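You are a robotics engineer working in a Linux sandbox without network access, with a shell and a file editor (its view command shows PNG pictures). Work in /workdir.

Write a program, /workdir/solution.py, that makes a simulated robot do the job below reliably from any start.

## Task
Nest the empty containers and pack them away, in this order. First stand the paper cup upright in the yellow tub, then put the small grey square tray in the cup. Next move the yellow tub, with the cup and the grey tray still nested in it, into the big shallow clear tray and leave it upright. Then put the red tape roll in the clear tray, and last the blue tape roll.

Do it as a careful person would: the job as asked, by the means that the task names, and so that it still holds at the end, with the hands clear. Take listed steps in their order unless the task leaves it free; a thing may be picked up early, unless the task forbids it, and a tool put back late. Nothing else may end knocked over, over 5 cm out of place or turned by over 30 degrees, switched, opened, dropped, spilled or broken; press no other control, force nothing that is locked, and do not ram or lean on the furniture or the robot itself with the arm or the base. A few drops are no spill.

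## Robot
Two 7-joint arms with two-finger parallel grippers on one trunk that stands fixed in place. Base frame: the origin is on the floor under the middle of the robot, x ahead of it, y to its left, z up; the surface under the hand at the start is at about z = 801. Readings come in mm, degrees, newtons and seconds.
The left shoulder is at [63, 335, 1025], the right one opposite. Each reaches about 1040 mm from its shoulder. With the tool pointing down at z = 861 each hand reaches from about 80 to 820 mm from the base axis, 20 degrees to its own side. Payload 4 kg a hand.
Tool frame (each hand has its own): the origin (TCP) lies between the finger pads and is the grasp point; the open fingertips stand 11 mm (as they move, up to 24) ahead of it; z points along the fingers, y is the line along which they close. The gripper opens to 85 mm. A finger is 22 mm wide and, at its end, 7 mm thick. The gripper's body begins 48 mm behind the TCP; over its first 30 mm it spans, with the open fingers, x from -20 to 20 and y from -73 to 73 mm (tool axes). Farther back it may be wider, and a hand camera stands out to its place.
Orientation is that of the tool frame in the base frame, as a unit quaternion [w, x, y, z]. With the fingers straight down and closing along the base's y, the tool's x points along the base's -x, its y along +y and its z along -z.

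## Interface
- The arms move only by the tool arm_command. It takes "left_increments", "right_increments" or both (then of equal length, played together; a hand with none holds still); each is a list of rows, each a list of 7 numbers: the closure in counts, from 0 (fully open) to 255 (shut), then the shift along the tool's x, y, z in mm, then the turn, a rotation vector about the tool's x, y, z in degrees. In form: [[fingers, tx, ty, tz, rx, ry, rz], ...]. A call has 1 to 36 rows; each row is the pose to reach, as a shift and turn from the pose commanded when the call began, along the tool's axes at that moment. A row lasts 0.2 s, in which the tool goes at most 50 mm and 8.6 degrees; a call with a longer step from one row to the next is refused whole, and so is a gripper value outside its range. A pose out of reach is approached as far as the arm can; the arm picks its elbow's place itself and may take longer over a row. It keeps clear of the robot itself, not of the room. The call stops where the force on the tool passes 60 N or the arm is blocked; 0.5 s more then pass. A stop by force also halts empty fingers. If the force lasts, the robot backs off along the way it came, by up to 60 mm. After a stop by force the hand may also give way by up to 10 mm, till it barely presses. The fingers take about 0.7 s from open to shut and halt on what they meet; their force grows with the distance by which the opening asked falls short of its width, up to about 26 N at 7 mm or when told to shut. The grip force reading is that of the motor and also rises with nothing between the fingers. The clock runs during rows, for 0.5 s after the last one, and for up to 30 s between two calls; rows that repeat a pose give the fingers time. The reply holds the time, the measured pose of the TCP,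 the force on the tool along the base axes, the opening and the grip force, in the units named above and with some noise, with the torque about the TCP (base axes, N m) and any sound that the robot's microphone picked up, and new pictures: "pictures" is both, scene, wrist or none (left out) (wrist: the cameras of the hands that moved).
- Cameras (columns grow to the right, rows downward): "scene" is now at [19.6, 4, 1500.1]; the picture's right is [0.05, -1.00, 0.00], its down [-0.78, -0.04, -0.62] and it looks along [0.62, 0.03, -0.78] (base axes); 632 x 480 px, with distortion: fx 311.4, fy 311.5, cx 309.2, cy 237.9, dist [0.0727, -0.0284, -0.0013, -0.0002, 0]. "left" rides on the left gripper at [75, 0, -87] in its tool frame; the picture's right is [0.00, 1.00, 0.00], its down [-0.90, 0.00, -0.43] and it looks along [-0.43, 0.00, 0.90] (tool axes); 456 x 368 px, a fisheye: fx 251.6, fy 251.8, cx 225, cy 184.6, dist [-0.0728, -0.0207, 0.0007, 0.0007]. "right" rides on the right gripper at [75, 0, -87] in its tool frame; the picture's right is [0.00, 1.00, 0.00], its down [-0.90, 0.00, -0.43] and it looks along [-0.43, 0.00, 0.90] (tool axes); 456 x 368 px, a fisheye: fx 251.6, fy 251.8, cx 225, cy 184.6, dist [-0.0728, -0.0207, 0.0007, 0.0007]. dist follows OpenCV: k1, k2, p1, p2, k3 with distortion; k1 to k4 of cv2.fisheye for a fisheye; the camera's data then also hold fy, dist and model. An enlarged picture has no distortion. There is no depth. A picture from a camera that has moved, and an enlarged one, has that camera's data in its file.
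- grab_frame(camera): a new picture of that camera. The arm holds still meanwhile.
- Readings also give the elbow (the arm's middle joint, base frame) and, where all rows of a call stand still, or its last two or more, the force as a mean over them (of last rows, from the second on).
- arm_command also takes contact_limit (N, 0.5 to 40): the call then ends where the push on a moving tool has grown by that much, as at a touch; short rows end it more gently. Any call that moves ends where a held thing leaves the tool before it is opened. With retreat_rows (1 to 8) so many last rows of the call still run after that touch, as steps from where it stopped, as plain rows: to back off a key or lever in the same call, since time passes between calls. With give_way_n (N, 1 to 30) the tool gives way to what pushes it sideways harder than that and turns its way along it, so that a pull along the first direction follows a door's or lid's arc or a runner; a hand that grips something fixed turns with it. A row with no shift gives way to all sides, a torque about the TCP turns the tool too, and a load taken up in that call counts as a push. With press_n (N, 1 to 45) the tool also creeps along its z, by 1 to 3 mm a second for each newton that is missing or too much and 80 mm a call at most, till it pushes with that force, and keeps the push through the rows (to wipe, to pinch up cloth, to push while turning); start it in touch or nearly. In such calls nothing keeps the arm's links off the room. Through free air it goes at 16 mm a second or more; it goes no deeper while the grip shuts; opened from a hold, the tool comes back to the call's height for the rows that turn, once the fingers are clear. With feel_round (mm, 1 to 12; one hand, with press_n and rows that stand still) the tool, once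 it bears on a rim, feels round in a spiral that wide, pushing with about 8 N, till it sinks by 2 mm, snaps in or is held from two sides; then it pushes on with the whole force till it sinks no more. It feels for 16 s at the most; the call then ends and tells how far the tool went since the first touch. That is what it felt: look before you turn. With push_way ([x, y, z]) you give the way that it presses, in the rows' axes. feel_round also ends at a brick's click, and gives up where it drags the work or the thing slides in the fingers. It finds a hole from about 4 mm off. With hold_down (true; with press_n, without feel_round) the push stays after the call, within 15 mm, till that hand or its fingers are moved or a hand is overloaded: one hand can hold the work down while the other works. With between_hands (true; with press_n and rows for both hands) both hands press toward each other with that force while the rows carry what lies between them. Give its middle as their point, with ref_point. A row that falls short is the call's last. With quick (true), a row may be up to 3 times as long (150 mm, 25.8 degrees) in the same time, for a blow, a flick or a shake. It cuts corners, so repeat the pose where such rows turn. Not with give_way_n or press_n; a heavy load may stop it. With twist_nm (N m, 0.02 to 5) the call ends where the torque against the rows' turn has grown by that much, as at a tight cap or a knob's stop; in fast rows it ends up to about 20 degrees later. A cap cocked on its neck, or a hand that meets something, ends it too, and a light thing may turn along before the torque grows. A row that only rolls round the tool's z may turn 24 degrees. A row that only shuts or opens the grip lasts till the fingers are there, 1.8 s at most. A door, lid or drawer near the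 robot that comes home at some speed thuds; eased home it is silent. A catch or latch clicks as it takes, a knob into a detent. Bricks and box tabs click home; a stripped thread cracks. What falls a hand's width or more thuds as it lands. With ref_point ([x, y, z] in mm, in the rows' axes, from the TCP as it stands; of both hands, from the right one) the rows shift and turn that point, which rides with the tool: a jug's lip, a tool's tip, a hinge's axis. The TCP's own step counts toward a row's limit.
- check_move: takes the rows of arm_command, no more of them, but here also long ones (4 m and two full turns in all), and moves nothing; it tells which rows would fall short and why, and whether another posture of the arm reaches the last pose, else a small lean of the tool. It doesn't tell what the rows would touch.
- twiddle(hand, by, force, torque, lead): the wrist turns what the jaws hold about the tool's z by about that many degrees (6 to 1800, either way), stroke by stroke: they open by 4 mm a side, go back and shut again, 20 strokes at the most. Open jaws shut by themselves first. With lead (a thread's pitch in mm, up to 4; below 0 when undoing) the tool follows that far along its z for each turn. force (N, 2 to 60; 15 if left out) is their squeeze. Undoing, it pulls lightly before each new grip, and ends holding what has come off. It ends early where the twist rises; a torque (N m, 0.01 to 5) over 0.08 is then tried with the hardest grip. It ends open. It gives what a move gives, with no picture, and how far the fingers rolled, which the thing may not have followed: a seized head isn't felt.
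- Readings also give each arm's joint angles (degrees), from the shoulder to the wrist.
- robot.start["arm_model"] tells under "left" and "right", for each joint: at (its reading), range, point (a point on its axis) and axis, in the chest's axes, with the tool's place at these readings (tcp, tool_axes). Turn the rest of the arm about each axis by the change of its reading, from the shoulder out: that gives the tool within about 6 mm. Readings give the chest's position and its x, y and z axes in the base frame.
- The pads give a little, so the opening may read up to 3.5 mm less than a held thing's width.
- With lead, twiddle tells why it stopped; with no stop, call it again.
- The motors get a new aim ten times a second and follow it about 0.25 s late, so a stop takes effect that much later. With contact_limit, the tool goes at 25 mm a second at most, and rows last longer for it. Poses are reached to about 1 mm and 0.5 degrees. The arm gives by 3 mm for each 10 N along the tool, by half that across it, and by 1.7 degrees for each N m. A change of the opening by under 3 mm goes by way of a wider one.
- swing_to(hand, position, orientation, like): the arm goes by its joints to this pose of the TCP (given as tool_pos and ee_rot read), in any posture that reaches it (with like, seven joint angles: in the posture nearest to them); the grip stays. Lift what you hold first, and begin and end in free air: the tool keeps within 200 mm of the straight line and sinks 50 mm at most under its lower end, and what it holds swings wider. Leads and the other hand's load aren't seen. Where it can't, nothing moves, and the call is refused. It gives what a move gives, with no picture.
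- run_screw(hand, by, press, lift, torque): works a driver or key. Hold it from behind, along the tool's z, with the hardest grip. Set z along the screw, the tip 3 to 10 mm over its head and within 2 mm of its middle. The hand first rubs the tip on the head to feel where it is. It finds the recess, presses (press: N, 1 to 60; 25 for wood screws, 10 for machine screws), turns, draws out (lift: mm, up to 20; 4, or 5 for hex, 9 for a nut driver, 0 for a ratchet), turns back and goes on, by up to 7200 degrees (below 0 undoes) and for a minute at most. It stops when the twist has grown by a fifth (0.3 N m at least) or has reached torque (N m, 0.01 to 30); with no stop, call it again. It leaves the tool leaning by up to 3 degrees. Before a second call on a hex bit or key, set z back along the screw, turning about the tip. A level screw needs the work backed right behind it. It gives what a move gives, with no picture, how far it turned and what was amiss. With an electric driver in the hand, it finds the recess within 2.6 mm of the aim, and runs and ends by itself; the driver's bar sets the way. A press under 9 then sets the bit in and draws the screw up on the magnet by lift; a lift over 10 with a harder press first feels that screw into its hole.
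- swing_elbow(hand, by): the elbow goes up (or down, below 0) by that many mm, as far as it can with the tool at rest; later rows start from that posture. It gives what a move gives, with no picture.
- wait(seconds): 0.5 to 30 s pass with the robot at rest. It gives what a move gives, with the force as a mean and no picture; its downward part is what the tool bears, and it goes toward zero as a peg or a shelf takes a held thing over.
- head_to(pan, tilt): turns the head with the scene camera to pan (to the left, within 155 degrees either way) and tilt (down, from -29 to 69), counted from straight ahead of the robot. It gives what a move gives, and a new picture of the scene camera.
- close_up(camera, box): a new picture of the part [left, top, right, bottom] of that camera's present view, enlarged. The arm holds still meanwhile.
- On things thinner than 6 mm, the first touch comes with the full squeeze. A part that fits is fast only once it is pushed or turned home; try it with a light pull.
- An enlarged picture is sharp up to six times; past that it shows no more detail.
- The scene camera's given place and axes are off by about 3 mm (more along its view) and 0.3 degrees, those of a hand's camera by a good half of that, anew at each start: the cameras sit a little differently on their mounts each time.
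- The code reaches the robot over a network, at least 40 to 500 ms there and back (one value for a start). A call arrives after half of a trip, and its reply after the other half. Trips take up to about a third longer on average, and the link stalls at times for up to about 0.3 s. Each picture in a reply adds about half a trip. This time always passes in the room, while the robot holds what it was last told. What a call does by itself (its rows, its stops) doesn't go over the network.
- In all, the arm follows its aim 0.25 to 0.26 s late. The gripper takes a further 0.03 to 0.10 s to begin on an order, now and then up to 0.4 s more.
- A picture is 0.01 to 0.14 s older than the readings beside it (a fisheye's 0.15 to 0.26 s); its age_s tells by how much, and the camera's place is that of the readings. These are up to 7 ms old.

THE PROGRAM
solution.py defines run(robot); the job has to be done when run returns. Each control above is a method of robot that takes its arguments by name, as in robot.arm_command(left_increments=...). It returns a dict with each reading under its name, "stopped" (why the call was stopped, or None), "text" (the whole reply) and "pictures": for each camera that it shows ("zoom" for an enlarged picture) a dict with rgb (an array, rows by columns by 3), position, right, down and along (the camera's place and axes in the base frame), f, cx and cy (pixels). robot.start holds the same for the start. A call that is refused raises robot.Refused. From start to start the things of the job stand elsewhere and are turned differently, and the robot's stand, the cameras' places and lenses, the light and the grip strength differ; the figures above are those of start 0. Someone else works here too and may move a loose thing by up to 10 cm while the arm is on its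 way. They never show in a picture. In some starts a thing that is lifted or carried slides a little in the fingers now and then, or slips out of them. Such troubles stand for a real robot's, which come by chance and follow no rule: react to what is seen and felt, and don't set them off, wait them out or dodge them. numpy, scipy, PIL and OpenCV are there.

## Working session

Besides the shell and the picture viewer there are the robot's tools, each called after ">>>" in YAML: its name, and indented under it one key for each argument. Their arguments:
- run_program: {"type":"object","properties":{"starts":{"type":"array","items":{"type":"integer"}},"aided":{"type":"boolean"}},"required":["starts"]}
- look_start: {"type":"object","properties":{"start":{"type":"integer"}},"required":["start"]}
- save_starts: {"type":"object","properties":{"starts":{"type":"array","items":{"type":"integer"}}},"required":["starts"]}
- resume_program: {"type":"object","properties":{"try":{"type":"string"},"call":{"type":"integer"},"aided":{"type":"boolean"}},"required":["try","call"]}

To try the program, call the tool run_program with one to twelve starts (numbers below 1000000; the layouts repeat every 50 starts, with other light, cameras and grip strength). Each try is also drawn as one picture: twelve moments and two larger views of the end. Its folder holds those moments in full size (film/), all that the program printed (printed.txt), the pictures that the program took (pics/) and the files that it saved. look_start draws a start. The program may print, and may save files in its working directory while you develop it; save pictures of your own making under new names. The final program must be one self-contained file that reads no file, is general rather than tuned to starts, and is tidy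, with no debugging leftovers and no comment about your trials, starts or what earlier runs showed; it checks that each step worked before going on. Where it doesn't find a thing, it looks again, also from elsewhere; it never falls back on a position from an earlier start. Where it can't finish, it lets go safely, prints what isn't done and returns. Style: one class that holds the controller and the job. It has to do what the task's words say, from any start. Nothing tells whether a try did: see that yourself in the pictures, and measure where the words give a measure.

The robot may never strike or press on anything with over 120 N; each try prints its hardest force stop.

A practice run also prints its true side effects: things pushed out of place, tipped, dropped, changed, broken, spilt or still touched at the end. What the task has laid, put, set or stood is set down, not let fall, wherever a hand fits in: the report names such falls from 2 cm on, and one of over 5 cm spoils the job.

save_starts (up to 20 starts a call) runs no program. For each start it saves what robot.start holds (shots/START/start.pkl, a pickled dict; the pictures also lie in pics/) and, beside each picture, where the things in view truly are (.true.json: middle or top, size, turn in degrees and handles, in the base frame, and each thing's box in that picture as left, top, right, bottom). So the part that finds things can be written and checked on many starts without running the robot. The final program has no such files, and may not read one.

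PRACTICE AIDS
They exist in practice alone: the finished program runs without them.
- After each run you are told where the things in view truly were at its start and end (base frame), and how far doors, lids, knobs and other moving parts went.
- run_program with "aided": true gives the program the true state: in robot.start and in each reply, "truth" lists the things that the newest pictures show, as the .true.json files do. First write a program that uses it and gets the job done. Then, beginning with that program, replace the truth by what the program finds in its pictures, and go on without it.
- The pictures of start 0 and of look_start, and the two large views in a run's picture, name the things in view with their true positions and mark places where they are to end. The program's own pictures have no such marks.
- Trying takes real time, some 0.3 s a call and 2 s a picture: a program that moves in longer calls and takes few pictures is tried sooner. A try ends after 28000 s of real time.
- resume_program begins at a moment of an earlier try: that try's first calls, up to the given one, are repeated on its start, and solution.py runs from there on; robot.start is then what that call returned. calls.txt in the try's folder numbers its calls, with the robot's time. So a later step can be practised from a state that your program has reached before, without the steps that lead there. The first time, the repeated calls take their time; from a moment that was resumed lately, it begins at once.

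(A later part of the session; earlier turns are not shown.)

```bash
cd /workdir; ls; cat build.sh; cat dev_tail.py; wc -l src/*.py
```

```text
__pycache__
build.sh
clean.py
dev_tail.py
lib.py
mont.py
pics
runs
shots
solution.py
src
start0
tmp
#!/bin/sh
cd /workdir; cat src/*.py > clean.py
if [ "$1" = dev ]; then cat clean.py dev_tail.py > solution.py; else cp clean.py solution.py; fi
python3 -m py_compile solution.py && wc -l solution.py


# ---- DEV
import pickle, time, traceback
np.set_printoptions(precision=1, suppress=True, linewidth=220)
NAMES={'clear top tray':'tray','yellow parts tub':'tub','paper cup':'cup','tape roll':'red','masking tape':'blue','bracket tray':'grey'}
LOG=open('log.txt','w',buffering=1)
def log(*a): print(*a,file=LOG)
class Spy:
    def __init__(s,r): s.r=r; s.start=r.start; s.Refused=r.Refused; s.truth={}; s.n=0; s.P=None; s.take(r.start); s.minroom=999; s.j5=0
    def take(s,o):
        for t in o.get('truth') or []:
            if t['name'] in NAMES: s.truth[NAMES[t['name']]]=t
    def __getattr__(s,k):
        def f(**a):
            o=getattr(s.r,k)(**a); s.n+=1
            if o.get('pictures'): s.take(o)
            h=s.P.hand
            if h and k in('arm_command','swing_elbow','swing_to'):
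                e=np.array(o[h+'_elbow']); T=s.P.frame(*o[h+'_tool_pos']); T[:3,:3]=Rotation.from_quat(np.roll(o[h+'_ee_rot'],-1)).as_matrix(); top,w=s.P.joints(h,T)
                room=s.P.gaps(np.vstack([np.linspace(SHOULDERS[h],e,15),np.linspace(e,w,10)]),48,s.P.furniture(h)[:-1]).min(); s.minroom=min(s.minroom,room); s.j5=max(s.j5,abs(o[h+'_joint angles'][4]))
                log(f"  #{s.n} {k[:7]} {h} n{len(a.get(h+'_increments',[]))} cl{a.get('contact_limit','')} {T[:3,3]} w{o[h+'_gripper_width']} F{o[h+'_ft_force']} q{np.rint(o[h+'_joint angles']).astype(int)} stray {norm(e-top):.0f} room {room:.0f} t{o['time_s']}",(o['stopped'] or '')[:130],[v for q,v in o.items() if 'reach' in q and k!='swing_elbow' or 'sound' in q or 'hear' in q] or '')
            return o
        return f
class Dev(Packer):
    def err(s,n,T):
        t=s.robot.truth.get(n); c=s.apply(T,np.array([[0,0,SHAPES[n].height/2]]))[0]; tilt=np.degrees(np.arccos(min(T[2,2],1)))
        if not t: return f"{c} tilt {tilt:.0f}"
        m={'grey':90,'tub':180,'tray':180}.get(n); y=(np.degrees(np.arctan2(T[1,0],T[0,0]))-t['yaw']+m/2)%m-m/2 if m else 0
        return f"{c} ERR {c-t['centre']} yaw {y:.1f} tilt {tilt:.0f}/{t['tilt']}"
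    def accept(s,n,g,least=LIKELY):
        ok=super().accept(n,g,least); log(f"  see#{s.robot.n} {s.hand or 'head'} {n} q{g.score:.2f} {'ok' if ok else 'NO'} {s.err(n,g.pose)}"); return ok
    def check_load(s,p):
        n=next(iter(s.load)); b=s.poses[n]; super().check_load(p); log(f"  load#{s.robot.n} {n} q{s.last.score:.2f} before {s.err(n,b)} after {s.err(n,s.poses[n])}")
    def fit(s,*a,**k): s.last=super().fit(*a,**k); return s.last
    def confirm_nest(s):
        try: super().confirm_nest()
        finally: log(f"  nest#{s.robot.n} q{s.last.score:.2f} {s.err('grey',s.last.pose)}")
    def keep(s,p):
        pickle.dump(dict(picture=p,truth=s.robot.truth,state={k:v for k,v in s.__dict__.items() if k not in('robot','readings')},readings={k:v for k,v in s.readings.items() if k!='pictures'}),open(f'st{s.robot.n:03d}.pkl','wb')); return p
    def hand_picture(s): return s.keep(super().hand_picture())
    def head_picture(s,*a): return s.keep(super().head_picture(*a))
    def plan(s,n,c):
        t=time.time(); m,c=super().plan(n,c)
        log(f"PLAN#{s.robot.n} {n}->{c} {m.hand} cost {m.cost:.0f} lean {np.degrees(np.arccos(-m.grip[2,2])):.0f} pick {m.pick[:3,3]} place {m.place[:3,3]} {time.time()-t:.1f}s")
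        if not s.load: s.story.append(f"{n}>{c}:{m.hand[0]}{np.degrees(np.arccos(-m.grip[2,2])):.0f}")
        return m,c
    def free_hand(s): log('ROUND',s.robot.n); super().free_hand()
_print=print
def print(*a,**k):
    _print(*a,**k)
    if not k: _print('!!',*a,file=LOG)
def run(robot):
    S=Spy(robot); P=S.P=Dev(S); P.story=[]
    try: P.work()
    finally: print(' '.join(P.story),'| corner',P.corner,'room',round(S.minroom),'j5',S.j5)
  218 src/a_head.py
  163 src/b_vision.py
  126 src/b_when.py
  224 src/c_plan.py
   92 src/d_motion.py
  104 src/e_job.py
  927 total
```

```bash
cd /workdir; cat src/a_head.py src/b_vision.py
```

```text
"""Nest the cup and the grey tray in the tub, then pack the tub and two tape rolls in the clear tray.

Lengths are in mm and angles in degrees. A pose is a 4 x 4 matrix in the base frame; a thing's
origin is the middle of its underside, with x along its longer side. Every thing is carried by a
pinch on its wall, and found by laying its outline on the edges in a picture.
"""
from collections import namedtuple

import cv2
import numpy as np
from numpy.linalg import inv, norm
from scipy.interpolate import interp1d
from scipy.ndimage import gaussian_filter1d
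from scipy.spatial.transform import Rotation, Slerp

STEPS = {"cup": "tub", "grey": "cup", "tub": "tray", "red": "tray", "blue": "tray"}
LABELS = {"tray": "clear tray", "tub": "yellow tub", "cup": "paper cup",
          "red": "red tape roll", "blue": "blue tape roll", "grey": "grey tray"}

# Every thing is a tube with rounded corners: half length, half width, corner radius, height,
# wall thickness, how much narrower it is at the foot, and the height of its floor.
Shape = namedtuple("Shape", "a b corner height wall taper floor")
SHAPES = {
    "tray": Shape(185, 130, 27, 62, 6, 7, 4),
    "tub": Shape(65, 50, 10, 55, 3, 0.5, 4),
    "cup": Shape(44.7, 44.7, 44.7, 112, 3, 14.7, 8),
    "red": Shape(44, 44, 44, 48, 13.5, 0, 0),
    "blue": Shape(56, 56, 56, 25, 18, 0, 0),
    "grey": Shape(24, 24, 2, 16, 5.5, 0.5, 3),
}

# How a wall is pinched: depth of the fingertips under the rim, the opening on the way in, while
# holding and on the way out, and the leans of the hand from the thing's axis that hold well.
Pinch = namedtuple("Pinch", "bite opening holding release leans")
PINCHES = {
    "cup": Pinch(24, 36, 5, 20, (0, 15, 30, 45)),
    "grey": Pinch(10, 25, 6, 10, (0, 12)),
    "tub": Pinch(21, 18, 3, 16, (15, 22, 29, 36, 43, 50, 58)),
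    "red": Pinch(23, 42, 18, 31, (0, 15, 30, 40, 47, 54)),
    "blue": Pinch(18, 45, 20, 32, (0, 15, 30, 40, 47, 54)),
}
Move = namedtuple("Move", "cost hand grip pick place")
Sighting = namedtuple("Sighting", "score pose")
SURE, LIKELY = 0.8, 0.55  # scores of a sighting

TABLE = 801.0
# Boxes round the bench's fixtures: x from, x to, y from, y to and height, measured from where
# the bench's front edge meets the metal strip along its right side.
FIXTURES = [
    (50, 152, -145, -45, 1200),     # post
    (0, 200, -210, 4, 70),          # foot of the post
    (190, 1100, -240, -45, 55),     # rail
    (250, 455, 925, 1140, 165),     # near riser block
    (150, 600, 1000, 1500, 700),    # chair back on it
    (620, 905, 590, 980, 200),      # far riser block
    (640, 950, 620, 1200, 800),     # wooden frame on it
]
FREE_TOP = np.array([920.0, 1080.0])

SHOULDERS = {"left": np.array([60.0, 330, 1025]), "right": np.array([60.0, -330, 1025])}
UPPER_ARM, FOREARM, HAND = 421.0, 314.0, 309.5
# Where the hands wait outside the head's view of the bench, and the joint angles for it.
PARKS = {"left": ([330, 450, 1190], [-24, -2, 0, 80, 0, 100, 24]),
         "right": ([240, -300, 1200], [9, -16, 0, 90, 0, 105, -9])}
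# Places over the bench from which a hand looks for what the head does not see: hand, x, y, heading.
LOOKOUTS = [("left", 520, 300, 0), ("left", 760, 250, -5), ("left", 520, 0, -35),
            ("right", 520, -250, 10), ("right", 760, -150, 15)]
UP = np.array([0.0, 0, 1])
FORBIDDEN = 1000.0  # cost of what cannot be done
RELAY = 100.0       # cost of first moving a thing to another spot on the bench

# Edges of an open finger's pad in tool axes: start, end and the way to the darker side.
PAD_EDGES = np.array([
    [(11, 43.8, -20), (11, 43.8, 4), (0, -1, 0)],
    [(11, 49.4, -20), (11, 49.4, -4), (0, 1, 0)],
    [(-11, 42.6, -20), (-11, 42.6, 4), (1, 0, 0)],
    [(-7, 42.6, 11), (7, 42.6, 11), (0, 0, -1)],
])


class Packer:
    """The controller and the job. A step that goes amiss raises RuntimeError and is tried anew."""

    def __init__(self, robot):
        self.robot = robot
        self.readings = robot.start
        self.troubles = 0
        self.mounts = {}    # place of each hand's camera in tool axes
        self.corner = None  # origin of FIXTURES and FREE_TOP
        self.poses = {}     # where the things are
        self.hand = None    # the hand at work, if one is away from its park
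        self.opening = 85   # the opening asked of it
        self.load = {}      # poses in its tool axes of the thing it holds and of those nested in it

    # ------------------------------------------------------------------ geometry

    @staticmethod
    def frame(x=0.0, y=0.0, z=0.0, yaw=0.0, pitch=0.0, roll=0.0):
        """A pose, or an array of poses if the arguments are arrays."""
        x, y, z, yaw, pitch, roll = np.broadcast_arrays(x, y, z, yaw, pitch, roll)
        angles = np.stack([yaw, pitch, roll], -1).reshape(-1, 3)
        pose = np.zeros(x.shape + (4, 4))
        turn = Rotation.from_euler("ZYX", angles, degrees=True).as_matrix()
        pose[..., :3, :3] = turn.reshape(x.shape + (3, 3))
        pose[..., :, 3] = np.stack([x, y, z, np.ones(x.shape)], -1)
        return pose

    @staticmethod
    def combinations(*values):
        return [grid.ravel() for grid in np.meshgrid(*values)]

    @staticmethod
    def apply(pose, points):
        """Points given in a pose's axes (or in those of many poses), in the base frame."""
        return points @ np.swapaxes(pose[..., :3, :3], -1, -2) + pose[..., None, :3, 3]

    @staticmethod
    def unit(vectors):
        return vectors / (norm(vectors, axis=-1, keepdims=True) + 1e-9)

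    @staticmethod
    def difference(pose, others):
        """How far other poses lie from a pose, seen from above, and by what angle they are turned."""
        cosine = ((pose * others)[..., :3, :3].sum((-1, -2)) - 1) / 2
        return norm((others - pose)[..., :2, 3], axis=-1), np.degrees(np.arccos(np.clip(cosine, -1, 1)))

    @staticmethod
    def rings(shape, count=48):
        """Points round a shape's rim and round its foot."""
        angle = (np.arange(count) + 0.5) * 2 * np.pi / count
        out = np.stack([np.cos(angle), np.sin(angle)], 1)
        core = np.sign(out) * (shape.a - shape.corner, shape.b - shape.corner)
        rim = np.c_[core + shape.corner * out, np.full(count, shape.height)]
        foot = np.c_[core + (shape.corner - shape.taper) * out, np.zeros(count)]
        return np.vstack([rim, foot])

    @staticmethod
    def beyond_side(shape, local):
        """How far points in a shape's own axes lie outside its rim, seen from above (negative inside)."""
        u = np.abs(local[..., 0]) - (shape.a - shape.corner)
        v = np.abs(local[..., 1]) - (shape.b - shape.corner)
        return np.hypot(np.maximum(u, 0), np.maximum(v, 0)) + np.minimum(np.maximum(u, v), 0) - shape.corner

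    def distance(self, shape, pose, points):
        """Signed distance of points from a shape; the room under an overhanging rim counts as solid."""
        local = (points - pose[:3, 3]) @ pose[:3, :3]
        side, z = self.beyond_side(shape, local), local[..., 2]
        inward = -side - shape.wall - shape.taper * np.clip(1 - z / shape.height, 0, 1)
        across = np.maximum(side, np.minimum(inward, z - shape.floor))
        above = np.maximum(z - shape.height, -z)
        return np.hypot(np.maximum(across, 0), np.maximum(above, 0)) + np.minimum(np.maximum(across, above), 0)

    def over(self, container, pose):
        """Whether a pose lies within the rim of an upright container, seen from above."""
        return (container in self.poses and self.upright(self.poses[container])
                and self.beyond_side(SHAPES[container], (inv(self.poses[container]) @ pose)[:3, 3]) < -10)

    @staticmethod
    def upright(pose):
        return pose[2, 2] > 0.9

    def nested_in(self, container):
        """The things that are in a container as the job wants it, and those that are in them."""
        inner = [name for name in self.poses if STEPS.get(name) == container and self.over(container, self.poses[name])]
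        return inner + [innermost for name in inner for innermost in self.nested_in(name)]

    # ------------------------------------------------------------------ the robot's body

    def tool(self, hand):
        """The measured pose of a hand."""
        pose = self.frame(*self.readings[hand + "_tool_pos"])
        pose[:3, :3] = Rotation.from_quat(np.roll(self.readings[hand + "_ee_rot"], -1)).as_matrix()
        return pose

    @staticmethod
    def hand_balls(opening):
        """Balls (x, y, z, radius in tool axes) that fill the gripper and the wrist at an opening."""
        y = opening / 2
        tip = np.sqrt(57 ** 2 - (y - 5.5) ** 2) - 32.5
        quarter = np.vstack([
            np.linspace((7.5, y + 3.5, tip - 3.5, 3.7), (7.5, y + 3.5, tip - 34, 3.7), 4),
            np.linspace((7, y + 26.5, tip - 49, 7), (7, 57.5 + y / 5, -64.5, 7), 4),
            np.linspace((7, y + 8, tip - 44, 6.5), (14, 13, -76, 9), 4),
            [(5, 42, -82, 14)]])
        half = np.vstack([
            quarter, quarter * (-1, 1, 1, 1),
            np.linspace((0, y + 6.5, tip - 13, 7.5), (0, y + 6.5, tip - 35, 7.5), 3),
            [(60, 27, -152, 22), (-45, 8, -96, 17), (-45, 8, -109, 17)]])
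        middle = [(0, 0, -122, 41), (0, 0, -165, 42), (0, 0, -210, 42), (0, 0, -260, 47),
                  (81, 0, -99, 22), (52, 0, -115, 20)]
        return np.vstack([half, half * (1, -1, 1, 1), middle])

    def joints(self, hand, tools):
        """Places of the elbow, kept as high as it goes, and of the wrist for tool poses."""
        wrist = tools[..., :3, 3] - HAND * tools[..., :3, 2]
        span = norm(wrist - SHOULDERS[hand], axis=-1, keepdims=True)
        out = (wrist - SHOULDERS[hand]) / span
        along = (UPPER_ARM ** 2 - FOREARM ** 2 + span ** 2) / (2 * span)
        rise = np.sqrt(np.maximum(UPPER_ARM ** 2 - along ** 2, 0))
        return SHOULDERS[hand] + along * out + rise * self.unit(UP - out * out[..., 2:]), wrist

    def body(self, hand, tools, opening, load):
        """Centres and radii of balls that fill an arm and what it carries, for tool poses.

        A hand that points aside may swing the elbow the other way, so both places are filled.
        """
        carried = []
        for name, pose in load.items():
            rings = self.rings(SHAPES[name], 12)
            points = np.vstack([rings, (rings + np.roll(rings, 1, axis=0))[::3] / 2])
            carried.append(np.c_[self.apply(pose, points), np.ones(len(points))])
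        balls = np.vstack([self.hand_balls(opening), *carried])
        elbow, wrist = self.joints(hand, tools)
        left = self.unit(np.cross(UP, wrist - SHOULDERS[hand]))
        swung = elbow - FOREARM * left * (left * tools[..., :3, 2]).sum(-1, keepdims=True)
        arm = np.stack([wrist, (wrist + elbow) / 2, elbow, (wrist + swung) / 2, swung,
                        0.8 * swung + 0.2 * SHOULDERS[hand], 0.6 * swung + 0.4 * SHOULDERS[hand]], -2)
        return np.concatenate([self.apply(tools, balls[:, :3]), arm], -2), np.r_[balls[:, 3], np.full(7, 58.0)]
    # ------------------------------------------------------------------ vision

    @staticmethod
    def project(picture, points):
        """Pixel coordinates of base frame points; far off the picture for those out of view."""
        axes = np.array([picture["right"], picture["down"], picture["along"]])
        x, y, z = np.moveaxis((points - picture["position"]) @ axes.T, -1, 0)
        k = picture.get("dist", np.zeros(5))
        radius = np.hypot(x, y) + 1e-9
        angle = np.arctan2(radius, z)
        if picture.get("model") == "fisheye":
            gain = angle * np.polyval([*k[::-1], 1], angle ** 2) / radius
            x, y = x * gain, y * gain
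        else:
            x, y = x / np.maximum(z, 1), y / np.maximum(z, 1)
            r2 = x * x + y * y
            gain = np.polyval([k[4], k[1], k[0], 1], r2)
            x, y = (x * gain + 2 * k[2] * x * y + k[3] * (r2 + 2 * x * x),
                    y * gain + 2 * k[3] * x * y + k[2] * (r2 + 2 * y * y))
        pixels = np.stack([picture["cx"] + picture["f"] * x,
                           picture["cy"] + picture.get("fy", picture["f"]) * y], -1)
        return np.where(angle[..., None] < np.radians(60), pixels, -1e4)

    def colours(self, picture, points):
        """The colours that a picture shows at a 2D array of points, and which of them are in view."""
        pixels = self.project(picture, points).astype(np.float32)
        image = picture["rgb"].astype(np.float32)
        in_view = ((pixels > 1) & (pixels < np.array(image.shape[1::-1]) - 2)).all(-1)
        return cv2.remap(image, pixels, None, cv2.INTER_LINEAR, borderMode=cv2.BORDER_REPLICATE), in_view

    @staticmethod
    def likeness(name, rgb):
        """A measure of colour that is higher on the named thing than round it, and the scale for it."""
        red, green, blue = np.moveaxis(rgb, -1, 0)
        level = np.maximum(np.maximum(red, green), blue) + 20
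        if name == "tub":
            return np.maximum(np.minimum(red, 2.5 * green - red) - blue - 0.15 * level, 0), level
        if name == "red":
            return np.maximum(red - green - np.abs(green - blue) - 0.05 * level, 0), level
        if name == "blue":
            return np.maximum(blue - red - 0.12 * level, 0), level
        return blue, blue + 20

    def outline(self, name, pose, eye, count):
        """Points along a thing's silhouette as seen from eye, and the outward direction at each."""
        if name == "pads":
            start, end, darker = np.concatenate([PAD_EDGES, PAD_EDGES * (1, -1, 1)]).transpose(1, 0, 2)
            points = self.apply(pose, np.linspace(start, end, count // len(start)))
            outward = self.unit(np.cross((end - start) @ pose[:3, :3].T, points - eye))
            outward *= np.sign((outward * (darker @ pose[:3, :3].T)).sum(-1, keepdims=True))
            return points.reshape(-1, 3), outward.reshape(-1, 3)
        corners = self.apply(pose, self.rings(SHAPES[name]))
        rays = self.unit(corners - eye)
        ahead = self.unit(rays.mean(0))
        side = self.unit(np.cross(ahead, rays[0]))
        flat = rays @ np.array([side, np.cross(ahead, side)]).T / np.maximum(rays @ ahead, 0.02)[:, None]
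        hull = cv2.convexHull(flat.astype(np.float32), returnPoints=False)[:, 0]
        hull = np.append(hull, hull[0])
        length = np.append(0, np.cumsum(norm(np.diff(rays[hull], axis=0), axis=1)))
        at = np.interp((np.arange(count) + 0.5) / count, length / length[-1], np.arange(len(hull)))
        edge = at.astype(int)
        along = corners[hull[edge + 1]] - corners[hull[edge]]
        points = corners[hull[edge]] + (at - edge)[:, None] * along
        return points, self.unit(np.cross(along, points - eye))

    def top_view(self, picture, low, high, step):
        """The picture laid out on the table's plane (rows along x, columns along y), and its valid part."""
        x, y = np.mgrid[low[0]:high[0]:step, low[1]:high[1]:step]
        rgb, in_view = self.colours(picture, np.stack([x, y, np.full(x.shape, TABLE)], -1))
        return rgb, cv2.erode(in_view.astype(np.uint8), np.ones((5, 5))) > 0

    def search(self, name, picture, low, high, rests):
        """The likeliest poses of a thing: the resting poses given, shifted over a part of the table."""
        step = 4.0 if name == "tray" else 2.5
        eye = picture["position"]
        origin = np.array(low) - 250.0
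        rgb, valid = self.top_view(picture, origin, np.array(high) + 350.0, step)
        image, level = (cv2.GaussianBlur(part, (0, 0), 1.0) for part in self.likeness(name, rgb))
        slope_x, slope_y = np.gradient(-image) / level
        strength = np.minimum(np.hypot(slope_x, slope_y) / 0.06, 1) * valid
        way = np.arctan2(slope_y, slope_x)
        edges = np.array([cv2.dilate(strength * np.maximum(np.cos(way - k * np.pi / 12), 0) ** 6, None)
                          for k in range(24)])
        shifts = np.arange(-120, 120, 2 * step)
        found = []
        for middle in np.mgrid[low[0]:high[0]:240, low[1]:high[1]:240].reshape(2, -1).T + 120:
            for rest in self.frame(*middle) @ rests:
                points, outward = self.outline(name, rest, eye, 40)
                scale = ((eye[2] - TABLE) / np.maximum(eye[2] - points[:, 2], 20))[:, None, None]
                cells = (eye[:2] + scale * (points[:, None, :2] + shifts[:, None] - eye[:2]) - origin) / step
                cells = np.clip(np.rint(cells).astype(int), 0, np.array(image.shape) - 1)
                bins = np.rint(np.arctan2(outward[:, 1], outward[:, 0]) * 12 / np.pi).astype(int) % 24
                rows = (bins[:, None] * image.shape[0] + cells[..., 0]) * image.shape[1]
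                score = edges.take(rows[:, :, None] + cells[:, None, :, 1]).mean(0)
                score *= np.outer(middle[0] + shifts < high[0], middle[1] + shifts < high[1])
                i, j = np.unravel_index(score.argmax(), score.shape)
                found.append((score[i, j], self.frame(shifts[i], shifts[j]) @ rest))
        return [pose for _, pose in sorted(found, key=lambda entry: -entry[0])[:6]]

    def edge_offsets(self, name, picture, points, outward, span, either_way):
        """For each outline point: how far out the nearest fitting edge lies, its weight, and if it is in view."""
        pixel = np.median(norm(points - picture["position"], axis=1)) / picture["f"]
        blur = max(pixel, span / 10, 0.5)
        offsets = np.arange(-span - 3 * blur, span + 3 * blur, blur / 2)
        rgb, in_view = self.colours(picture, points[:, None] + offsets[:, None] * outward[:, None])
        value, level = self.likeness(name, rgb)
        fall = -6 * gaussian_filter1d(value, 2, axis=1, order=1, mode="nearest")
        if either_way:
            fall = np.abs(fall)
        before, here, after = fall[:, :-2], fall[:, 1:-1], fall[:, 2:]
        contrast = here / level[:, 1:-1]
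        merit = np.tanh(contrast / 0.25) * np.exp(-(offsets[1:-1] / span) ** 2) * (here > before) * (here >= after)
        pick = np.arange(len(points)), merit.argmax(1)
        before, here, after = before[pick], here[pick], after[pick]
        part = np.clip((after - before) / np.maximum(4 * here - 2 * before - 2 * after, 1e-6), -1, 1)
        in_view = in_view.all(1)
        weight = np.clip(contrast[pick] / 0.08 - 0.5, 0, 1) * in_view * (merit[pick] > 0)
        return offsets[1:-1][pick[1]] + part * blur / 2, weight, in_view

    def hidden(self, name, eye, points):
        """Which points of a thing's outline the arms or the other things hide from eye."""
        covered = np.zeros(len(points), bool)
        if name == "pads":
            return covered
        rays, lengths = self.unit(eye - points)[:, None], norm(eye - points, axis=1)[:, None]
        for hand in SHOULDERS:
            centres, radii = self.body(hand, self.tool(hand), self.readings[hand + "_gripper_width"], {})
            along = ((centres - points[:, None]) * rays).sum(-1)
            miss = norm(points[:, None] + along[..., None] * rays - centres, axis=-1)
            covered |= ((miss < radii + 4) & (along > 0) & (along < lengths - radii - 20)).any(1)
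        sight = points[:, None] + np.minimum(np.arange(5, 200, 3), lengths)[..., None] * rays
        for shape, pose in self.things([name, "tray"]):
            covered |= (self.distance(shape, pose, sight) < 1.5).any(1)
        return covered

    def fit(self, name, pose, picture, leeway, pivot=None, span=10.0):
        """Move a pose until the thing's outline lies on the picture's edges.

        leeway holds how far it may shift along and turn about the axes of pivot. Returns a score
        (the share of the visible outline that lies on an edge, less if little is visible) and the pose.
        """
        eye = picture["position"]
        pivot = self.frame(*pose[:3, 3]) if pivot is None else pivot
        leeway = np.r_[leeway[:3], np.radians(leeway[3:])]
        start, moved = inv(pivot) @ pose, np.zeros(6)
        slack = norm(pose[:3, 3] - eye) / picture["f"] + {"tray": 3.0, "pads": 0.5}.get(name, 1.5)
        for reach in np.geomspace(span, 2 * slack, 5):
            points, outward = self.outline(name, pose, eye, 90)
            either_way = name == "grey" and self.over("cup", pose)
            offset, weight, seen = self.edge_offsets(name, picture, points, outward, reach, either_way)
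            seen &= ~self.hidden(name, eye, points)
            weight *= seen
            effect = np.c_[outward @ pivot[:3, :3], np.cross(points - pivot[:3, 3], outward) @ pivot[:3, :3]] * leeway
            change = np.zeros(6)
            for tolerance in np.geomspace(reach, reach / 2.5, 5):
                trust = weight * np.exp(-((offset - effect @ change) / tolerance) ** 2) / (4 * slack ** 2)
                change = np.linalg.solve(effect.T * trust @ effect + np.eye(6), effect.T * trust @ offset - moved)
            moved += change
            motion = self.frame(*(moved * leeway)[:3])
            motion[:3, :3] = Rotation.from_rotvec((moved * leeway)[3:]).as_matrix()
            pose = pivot @ motion @ start
        agree = weight * np.exp(-((offset - effect @ change) / slack) ** 4)
        return Sighting(agree.sum() / max(seen.sum(), len(seen) / 3), pose)
```

```bash
cd /workdir; cat src/b_when.py src/c_plan.py
```

```text
    # ------------------------------------------------------------------ finding the things

    def calibrate(self):
        """Find where each hand's camera sits, from the open finger pads in its first picture."""
        for hand in SHOULDERS:
            picture = self.robot.start["pictures"][hand]
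            score, pads = self.fit("pads", self.tool(hand), picture, (5, 5, 5, 0, 0, 0), span=6)
            self.mounts[hand] = self.apply(inv(pads if score > SURE else self.tool(hand)), picture["position"])

    def hand_picture(self):
        """A picture from the working hand, once it is at rest."""
        self.note(self.robot.wait(seconds=0.5))
        picture = self.robot.grab_frame(camera=self.hand)["pictures"][self.hand]
        return dict(picture, position=self.apply(self.tool(self.hand), self.mounts[self.hand])[0])

    def head_picture(self, pan=0):
        return self.robot.head_to(pan=pan, tilt=50)["pictures"]["scene"]

    def find_bench(self, picture):
        """Find the dark bench's front edge, by its lower lip, and the bright strip along its right side."""
        eye = picture["position"]
        ahead = np.median(self.top_view(picture, (110, -300), (520, 500), 2.0)[0].mean(2), axis=1)
        lip = 110 + 2 * gaussian_filter1d(np.log(ahead + 8), 3, order=1).argmin()
        front = eye[0] + (lip - eye[0]) * (1 + 60 / (eye[2] - TABLE))
        aside = np.percentile(self.top_view(picture, (front + 200, -700), (front + 1000, 0), 2.0)[0].mean(2), 30, axis=0)
        self.corner = np.array([front, 3 - 2 * np.argmax(aside[::-1] > 1.35 * np.median(aside[-140:]))])

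    def rests(self, name):
        """The poses in which a thing can lie on the bench, at the base frame's x and y of zero."""
        turn, step = {"tray": (180, 4), "tub": (180, 10), "grey": (90, 10)}.get(name, (1, 1))
        return self.frame(z=TABLE, yaw=np.arange(0, turn, step))

    def refine(self, name, pose, picture):
        """Fit a thing that rests on the bench, or on the floors of the containers round it."""
        for span in (14, 6):
            floors = sum(SHAPES[other].floor for other in ("tray", "tub")
                         if SHAPES[other].b > SHAPES[name].b and self.over(other, pose))
            lowest = self.apply(pose, self.rings(SHAPES[name]))[:, 2].min()
            score, pose = self.fit(name, self.frame(z=TABLE + floors - lowest) @ pose, picture,
                                   (20, 20, 0, 0, 0, 15), span=span)
        on_bench = (np.abs(pose[:2, 3] - self.corner - FREE_TOP / 2) < FREE_TOP / 2).all()
        return Sighting(score * on_bench, pose)

    def sightings(self, name, picture, low, high):
        """Where a thing may be, the likeliest first: where it was, or else in a part of the bench."""
        found = [self.refine(name, self.poses[name], picture)] if name in self.poses else []
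        if not found or found[0].score < SURE:
            fresh = [self.refine(name, pose, picture) for pose in self.search(name, picture, low, high, self.rests(name))]
            found += [Sighting(0.9 * score, pose) for score, pose in fresh]
        return sorted(found, key=lambda sighting: -sighting.score)

    def magnified(self, name, pose, picture):
        """Fit a thing in an enlarged part of the head's picture."""
        pixels = self.project(picture, self.apply(pose, self.rings(SHAPES[name])))
        size = np.array(picture["rgb"].shape[1::-1])
        half = size * np.clip(0.65 * (np.ptp(pixels, axis=0) / size).max(), 0.09, 0.5)
        middle = np.clip((pixels.min(0) + pixels.max(0)) / 2, half, size - half)
        box = np.r_[middle - half, middle + half].astype(int).tolist()
        return self.refine(name, pose, self.robot.close_up(camera="scene", box=box)["pictures"]["zoom"])

    def locate(self, name, picture):
        """Find a thing on the bench with the head's camera; tells whether it was found."""
        checked = []
        for score, pose in self.sightings(name, picture, self.corner, self.corner + FREE_TOP):
            if score > 0.3 and len(checked) < 3 and all(self.difference(pose, seen.pose)[0] > 10 for seen in checked):
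                checked.append(self.magnified(name, pose, picture))
                if checked[-1].score > SURE:
                    break
        return bool(checked) and self.accept(name, max(checked, key=lambda sighting: sighting.score))

    def accept(self, name, sighting, least=LIKELY):
        """Take over a sighting if it is good enough. The grey tray goes along with the cup that it is in."""
        if sighting.score < least:
            return False
        if name == "cup" and self.nested_in("cup"):
            self.poses["grey"] = sighting.pose @ inv(self.poses["cup"]) @ self.poses["grey"]
        self.poses[name] = sighting.pose
        return True

    def survey(self):
        """Find all things with the hands parked; look for missing ones from elsewhere."""
        missing = list(SHAPES)
        for pan in (0, 20, -20):
            picture = self.head_picture(pan)
            if self.corner is None:
                self.find_bench(picture)
            missing = [name for name in missing if name not in self.nested_in("cup") and not self.locate(name, picture)]
            if not missing:
                return
        for name in missing:
            self.poses.pop(name, None)
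        for hand, x, y, heading in LOOKOUTS:
            self.travel(hand, self.frame(x, y, TABLE + 240, heading, -25, 180), 85)
            picture, middle = self.hand_picture(), np.array([x, y])
            missing = [name for name in missing
                       if not self.accept(name, self.sightings(name, picture, middle - 240, middle + 240)[0])]
            if not missing:
                return

    def look(self, wanted):
        """Correct the poses of the things near the hand by its camera; tells whether the wanted one is seen."""
        picture, seen = self.hand_picture(), {None}
        if self.load:
            self.check_load(picture)
        for name in [name for name in self.poses if name not in self.load and name not in self.nested_in("cup")]:
            middle = self.poses[name][:2, 3]
            if name == wanted or norm(middle - picture["position"][:2]) < 150 + SHAPES[name].b:
                sighting = self.sightings(name, picture, middle - 120, middle + 120)[0]
                if self.accept(name, sighting, LIKELY if name == wanted else 0.7):
                    seen.add(name)
        return wanted in seen

    def check_load(self, picture):
        """Measure how the held thing sits in the fingers, since it may slide in them."""
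        name, tool = next(iter(self.load)), self.tool(self.hand)
        score, pose = self.fit(name, self.poses[name], picture, (5, 1, 4, 3, 8, 3), tool @ self.frame(z=14), span=12)
        if score > LIKELY:
            self.load = self.as_load(name, inv(pose) @ tool)
            self.note(self.readings)

    def confirm_nest(self):
        """Make sure, from above the cup, that the grey tray is in it."""
        if self.fit("grey", self.poses["grey"], self.hand_picture(), (5, 5, 5, 8, 8, 15)).score < 0.4:
            del self.poses["grey"]
            raise RuntimeError("the grey tray is not seen in the cup")

    # ------------------------------------------------------------------ planning

    def things(self, without):
        return [(SHAPES[name], pose) for name, pose in self.poses.items() if name not in without]

    def furniture(self, hand):
        """Shapes and poses of the bench's fixtures and of the hand that waits while this one works."""
        solids = [(Shape((x1 - x0) / 2, (y1 - y0) / 2, 0, height, 0, 0, height),
                   self.frame(*self.corner + ((x0 + x1) / 2, (y0 + y1) / 2), TABLE))
                  for x0, x1, y0, y1, height in FIXTURES]
        return solids + [(Shape(100, 100, 100, 400, 0, 0, 400), self.frame(*place))
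                         for other, (place, _) in PARKS.items() if other != hand]

    def gaps(self, centres, radii, solids):
        """The least distance of each set of balls from each solid; the solids are the first axis."""
        gaps = [(self.distance(shape, pose, centres) - radii).min(-1) for shape, pose in solids]
        return np.reshape(gaps, (len(solids), *centres.shape[:-2]))

    @staticmethod
    def crowding(gaps, least=0.0):
        """A cost that grows as gaps narrow, and forbids those below the least."""
        spare = np.maximum(gaps - least, -5)
        return (25 * np.exp(-spare / 12) + 80 * np.exp(-spare / 3) + FORBIDDEN * (spare < 0)).sum(0)

    def strain(self, hand, tools, slack=0.0):
        """A cost for tool poses that grows toward the limits and singular postures of the arm."""
        elbow, wrist = self.joints(hand, tools)
        out, forearm, fingers = wrist - SHOULDERS[hand], self.unit(wrist - elbow), tools[..., :3, 2]
        left = self.unit(np.cross(UP, out))
        span, radius = norm(out, axis=-1), norm(out[..., :2], axis=-1)
        swing = np.abs(np.degrees(np.arctan2(out[..., 1], out[..., 0])))
        bend = np.degrees(np.arctan2((np.cross(forearm, fingers) * left).sum(-1), (forearm * fingers).sum(-1)))
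        skew = np.abs(np.degrees(np.arcsin((fingers * left).sum(-1))))
        twist = np.degrees(np.arccos(-(tools[..., :3, 1] * left).sum(-1)))
        cost = 0.3 * skew + 0.05 * twist
        for value, easy, limit in [(span, 660, 728), (span, 350, 265), (radius, 240, 140), (swing, 35, 75),
                                   (bend, 98, 114), (bend, 20, -40), (skew, 10, 30), (twist, 45, 88)]:
            share = np.clip((value - easy) / (limit - easy), 0, 2)
            cost = cost + 25 * share ** 2 + FORBIDDEN * (share > 1 + slack)
        return cost

    def pose_costs(self, hand, tools, opening, things):
        """The cost of bringing the open hand straight down to each tool pose."""
        cost = np.maximum(self.strain(hand, tools), self.strain(hand, self.frame(z=90) @ tools))
        possible = cost < FORBIDDEN
        centres, radii = self.body(hand, tools[possible], opening, {})
        cost[possible] += (self.crowding(self.gaps(centres, radii, things))
                           + self.crowding(self.gaps(centres, radii, self.furniture(hand)) / 2)
                           + self.crowding((centres[None, ..., 2] - radii).min(-1) - TABLE))
        return cost

    def grips(self, name):
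        """Tool poses, in a thing's own axes, that pinch its wall."""
        shape, pinch = SHAPES[name], PINCHES[name]
        leans = pinch.leans if self.upright(self.poses[name]) else (35, 45, 55, 65, -35, -45, -55, -65)
        side, lean, yaw = self.combinations((-1, 1), leans, (0, 90, 180, 270) if name == "tub" else 0)
        along, across = np.where(yaw % 180, shape.b, shape.a), np.where(yaw % 180, shape.a, shape.b)
        slant = np.radians(lean)
        bite = np.minimum(pinch.bite, 32 * np.cos(slant))  # the knuckles stay above the rim
        ahead = bite * np.tan(slant) / 2
        if name == "tub":
            ahead = 2 * ahead + 11 * np.cos(slant) + 10 - along  # near a corner, away from the cup
        wall = self.frame(0, side * (across - pinch.holding / 2), shape.height,
                          roll=-side * np.degrees(shape.taper / shape.height))
        tips = self.frame(ahead, 0, 11 * np.abs(np.sin(slant)) - bite, pitch=-lean, roll=180)
        return self.frame(yaw=yaw) @ wall @ tips @ self.frame(z=-24)

    def twins(self, name):
        """The turns of a thing that leave it looking the same."""
        return self.frame(yaw=np.arange(0, 360, {"tub": 360, "grey": 90}.get(name, 10)))

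    def goals(self, name, container):
        """Poses in which a thing can stand in a container (on the bench, for None), and their costs."""
        if container == "tub":
            # The cup goes toward the far end, to leave room for a finger at the near one.
            away = self.poses["tub"][:3, 0] @ (self.poses["tub"][:3, 3] - SHOULDERS["right"])
            goals = self.poses["tub"] @ self.frame(np.copysign(18, away), 0, SHAPES["tub"].floor, np.arange(0, 360, 10))
            return goals, np.zeros(len(goals))
        if container == "cup":
            # Tilted a little, the grey tray goes down till it wedges with the fingers still clear.
            yaw, roll = self.combinations(np.arange(0, 360, 10), (-15, 15))
            goals = self.poses["cup"] @ self.frame(z=SHAPES["cup"].height - 40, yaw=yaw, roll=roll) @ self.frame(z=-8)
            return goals, np.zeros(len(goals))
        if container == "tray":
            x, y, yaw = self.combinations(np.linspace(-120, 120, 21), np.linspace(-65, 65, 12), np.arange(0, 360, 15))
            goals = self.poses["tray"] @ self.frame(x, y, SHAPES["tray"].floor, yaw)
        else:
            x, y, yaw = self.combinations(np.arange(120, 430, 50), np.arange(-200, 201, 50), np.arange(0, 360, 15))
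            goals = self.frame(self.corner[0] + x, y, TABLE, yaw)
        rings = self.rings(SHAPES[name], 16)
        points = self.apply(goals, np.vstack([rings, (rings + np.roll(rings, 1, axis=0)) / 2]))
        cost = self.crowding(self.side_gaps(name, points, container), least=2)
        return goals[cost < FORBIDDEN], cost[cost < FORBIDDEN]

    def side_gaps(self, name, points, container):
        """How far sets of points keep, seen from above, inside a container and outside all other things."""
        gaps = [np.full(len(points), 100.0)]
        for other in self.poses.keys() - {name, *self.nested_in(name)}:
            shape = SHAPES[other]
            side = self.beyond_side(shape, self.apply(inv(self.poses[other]), points))
            gaps.append((-side - shape.wall - 3 if other == container else side).min(-1))
        return np.array(gaps)

    def beginnings(self, name):
        """The ways to get hold of a thing, as moves without a place; without a pick where a relay is better."""
        if name in self.load:
            return [Move(0.0, self.hand, inv(self.load[name]), self.tool(self.hand), None)]
        parts, opening, grips = [name, *self.nested_in(name)], PINCHES[name].opening, self.grips(name)
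        picks = self.poses[name] @ self.twins(name) @ grips[:, None]
        balls = self.hand_balls(opening)
        gaps = self.gaps(self.apply(picks[:, 0], balls[:, :3]), balls[:, 3], self.things(self.poses.keys() - parts))
        grip_costs = self.crowding(gaps) + 12 / grips[:, 2, 2] ** 2
        found = []
        for hand in SHOULDERS:
            costs = self.pose_costs(hand, picks, opening, self.things(parts))
            for grip, grip_cost, pick, cost in zip(grips, grip_costs, picks, costs):
                if grip_cost + cost.min() < FORBIDDEN:
                    found.append(Move(grip_cost + cost.min(), hand, grip, pick[cost.argmin()], None))
                if grip_cost < FORBIDDEN and cost.min() > RELAY:
                    found.append(Move(grip_cost + RELAY, hand, grip, None, None))
        return found

    def moves(self, name, beginnings, goals, goal_costs):
        """For each spot among the goals, the best move of a thing to it; the cheapest first."""
        others = self.things([name, *self.nested_in(name)])
        spots = np.unique(np.rint(goals[:, :2, 3] / 5), axis=0, return_inverse=True)[1].ravel()
        best = {}
        for move in beginnings:
            places = goals @ move.grip
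            costs = move.cost + goal_costs
            if name in self.load:
                shift, turn = self.difference(move.pick, places)
                costs = costs + np.minimum(0.5 * shift + 1.5 * turn, 50)
            order = np.lexsort((costs + self.strain(move.hand, self.frame(z=90) @ places), spots))
            rank = np.arange(len(order)) - np.searchsorted(spots[order], spots[order])
            tried = order[rank < max(4, 300 // (spots.max(initial=0) + 1))]
            costs = costs[tried] + self.pose_costs(move.hand, places[tried], PINCHES[name].release, others)
            for spot, place, cost in zip(spots[tried], places[tried], costs):
                if cost < (best[spot].cost if spot in best else FORBIDDEN):
                    best[spot] = move._replace(cost=cost, place=place)
        return sorted(best.values(), key=lambda move: move.cost)

    def as_load(self, name, grip):
        """Poses in tool axes of a thing held by a grip, and of those nested in it."""
        return {part: inv(self.poses[name] @ grip) @ self.poses[part] for part in [name, *self.nested_in(name)]}

    def leaving_room(self, name, moves):
        """The moves into the clear tray, ordered by how well the later things can follow them."""
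        order = list(STEPS)
        later = [(other, self.moves(other, self.beginnings(other), *self.goals(other, "tray")))
                 for other in order[order.index(name) + 1:] if other in self.poses]
        stages = [(name, moves)] + [stage for stage in later if stage[1]]
        axes = np.ix_(*(range(len(options)) for _, options in stages))
        total = 0.0
        for i, (thing, options) in enumerate(stages):
            total = total + np.array([move.cost for move in options])[axes[i]]
            bodies = [self.body(move.hand, move.place, PINCHES[thing].release, self.as_load(thing, move.grip))
                      for move in options]
            centres, radii = map(np.array, zip(*bodies))
            for j, (earlier, firsts) in enumerate(stages[:i]):
                hindrance = []
                for first in firsts:
                    solids = [(SHAPES[part]._replace(floor=FORBIDDEN), first.place @ pose)
                              for part, pose in self.as_load(earlier, first.grip).items() if part != "grey"]
                    hindrance.append(self.crowding(self.gaps(centres, radii, solids), least=5))
                total = total + np.array(hindrance)[axes[j], axes[i]]
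        return [moves[index] for index in total.reshape(len(moves), -1).min(1).argsort()]

    def first_passable(self, name, moves):
        """The first of the moves that has a clear way or calls for a relay, or None."""
        for move in moves[:40]:
            load = self.as_load(name, move.grip)
            if move.pick is None or self.route(move.hand, move.pick, move.place, PINCHES[name].holding, load)[1] > 8:
                return move
        return None

    def plan(self, name, container):
        """The next move of a thing toward its container, and where it ends: in there, or on the bench (None)."""
        beginnings = self.beginnings(name)
        direct = [move for move in beginnings if move.pick is not None]
        move = None
        if container and (name in self.load or self.upright(self.poses[name])):
            moves = self.moves(name, beginnings, *self.goals(name, container))
            move = self.first_passable(name, self.leaving_room(name, moves) if moves and container == "tray" else moves)
            if move is None:
                raise RuntimeError(f"no clear way into the {LABELS[container]}")
            if move.pick is not None:
                return move, container
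        goals, costs = self.goals(name, None)
        if move:
            picks = goals[:, None] @ self.twins(name) @ move.grip
            others = self.things([name, *self.nested_in(name)])
            costs += 2 * self.pose_costs(move.hand, picks, PINCHES[name].opening, others).min(1)
        move = self.first_passable(name, self.moves(name, direct, goals, costs))
        if move is None:
            raise RuntimeError(f"no clear way to move the {LABELS[name]}")
        return move, None

    def route(self, hand, start, end, opening, load):
        """Tool poses from above start to above end that pass over everything, and their narrowest gap.

        The wrist goes round the shoulder. A load is carried no higher than it has to be.
        """
        ends, share = np.array([start, end]), np.linspace(0, 1, 25)
        out = self.joints(hand, ends)[1] - SHOULDERS[hand]
        polar = np.c_[np.degrees(np.arctan2(out[:, 1], out[:, 0])), norm(out[:, :2], axis=1), out[:, 2]]
        bearing, radius, height = interp1d((0, 1), polar.T)(share)
        turns = Slerp((0, 1), Rotation.from_matrix((self.frame(yaw=-polar[:, 0]) @ ends)[:, :3, :3]))(share)
        wrists = self.frame(radius, 0, height)
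        wrists[:, :3, :3] = turns.as_matrix()
        path = self.frame(*SHOULDERS[hand], bearing) @ wrists @ self.frame(z=HAND)

        tools = self.frame(z=np.arange(0, 240, 8)) @ path[:, None]
        centres, radii = self.body(hand, tools, opening, load)
        lidded = [(shape._replace(floor=shape.height), pose) for shape, pose in self.things(load)]
        gap = np.minimum(self.gaps(centres, radii, lidded).min(0, initial=22 if load else 45),
                         (centres[..., 2] - radii).min(-1) - TABLE)
        gap = np.minimum(gap, self.gaps(centres, radii, self.furniture(hand)).min(0) * 4 + 20)
        gap[self.strain(hand, tools, slack=0.05) > FORBIDDEN] -= FORBIDDEN
        heights, rows, lowest = tools[..., 2, 3], np.arange(len(share)), gap.argmax(1)
        cruise = heights[rows, lowest][lowest > 0].max(initial=0 if load else TABLE + 165)
        clear = gap >= gap.max(1, keepdims=True)
        return tools[rows, np.where(clear, np.abs(heights - cruise), np.inf).argmin(1)], gap.max(1).min()
```

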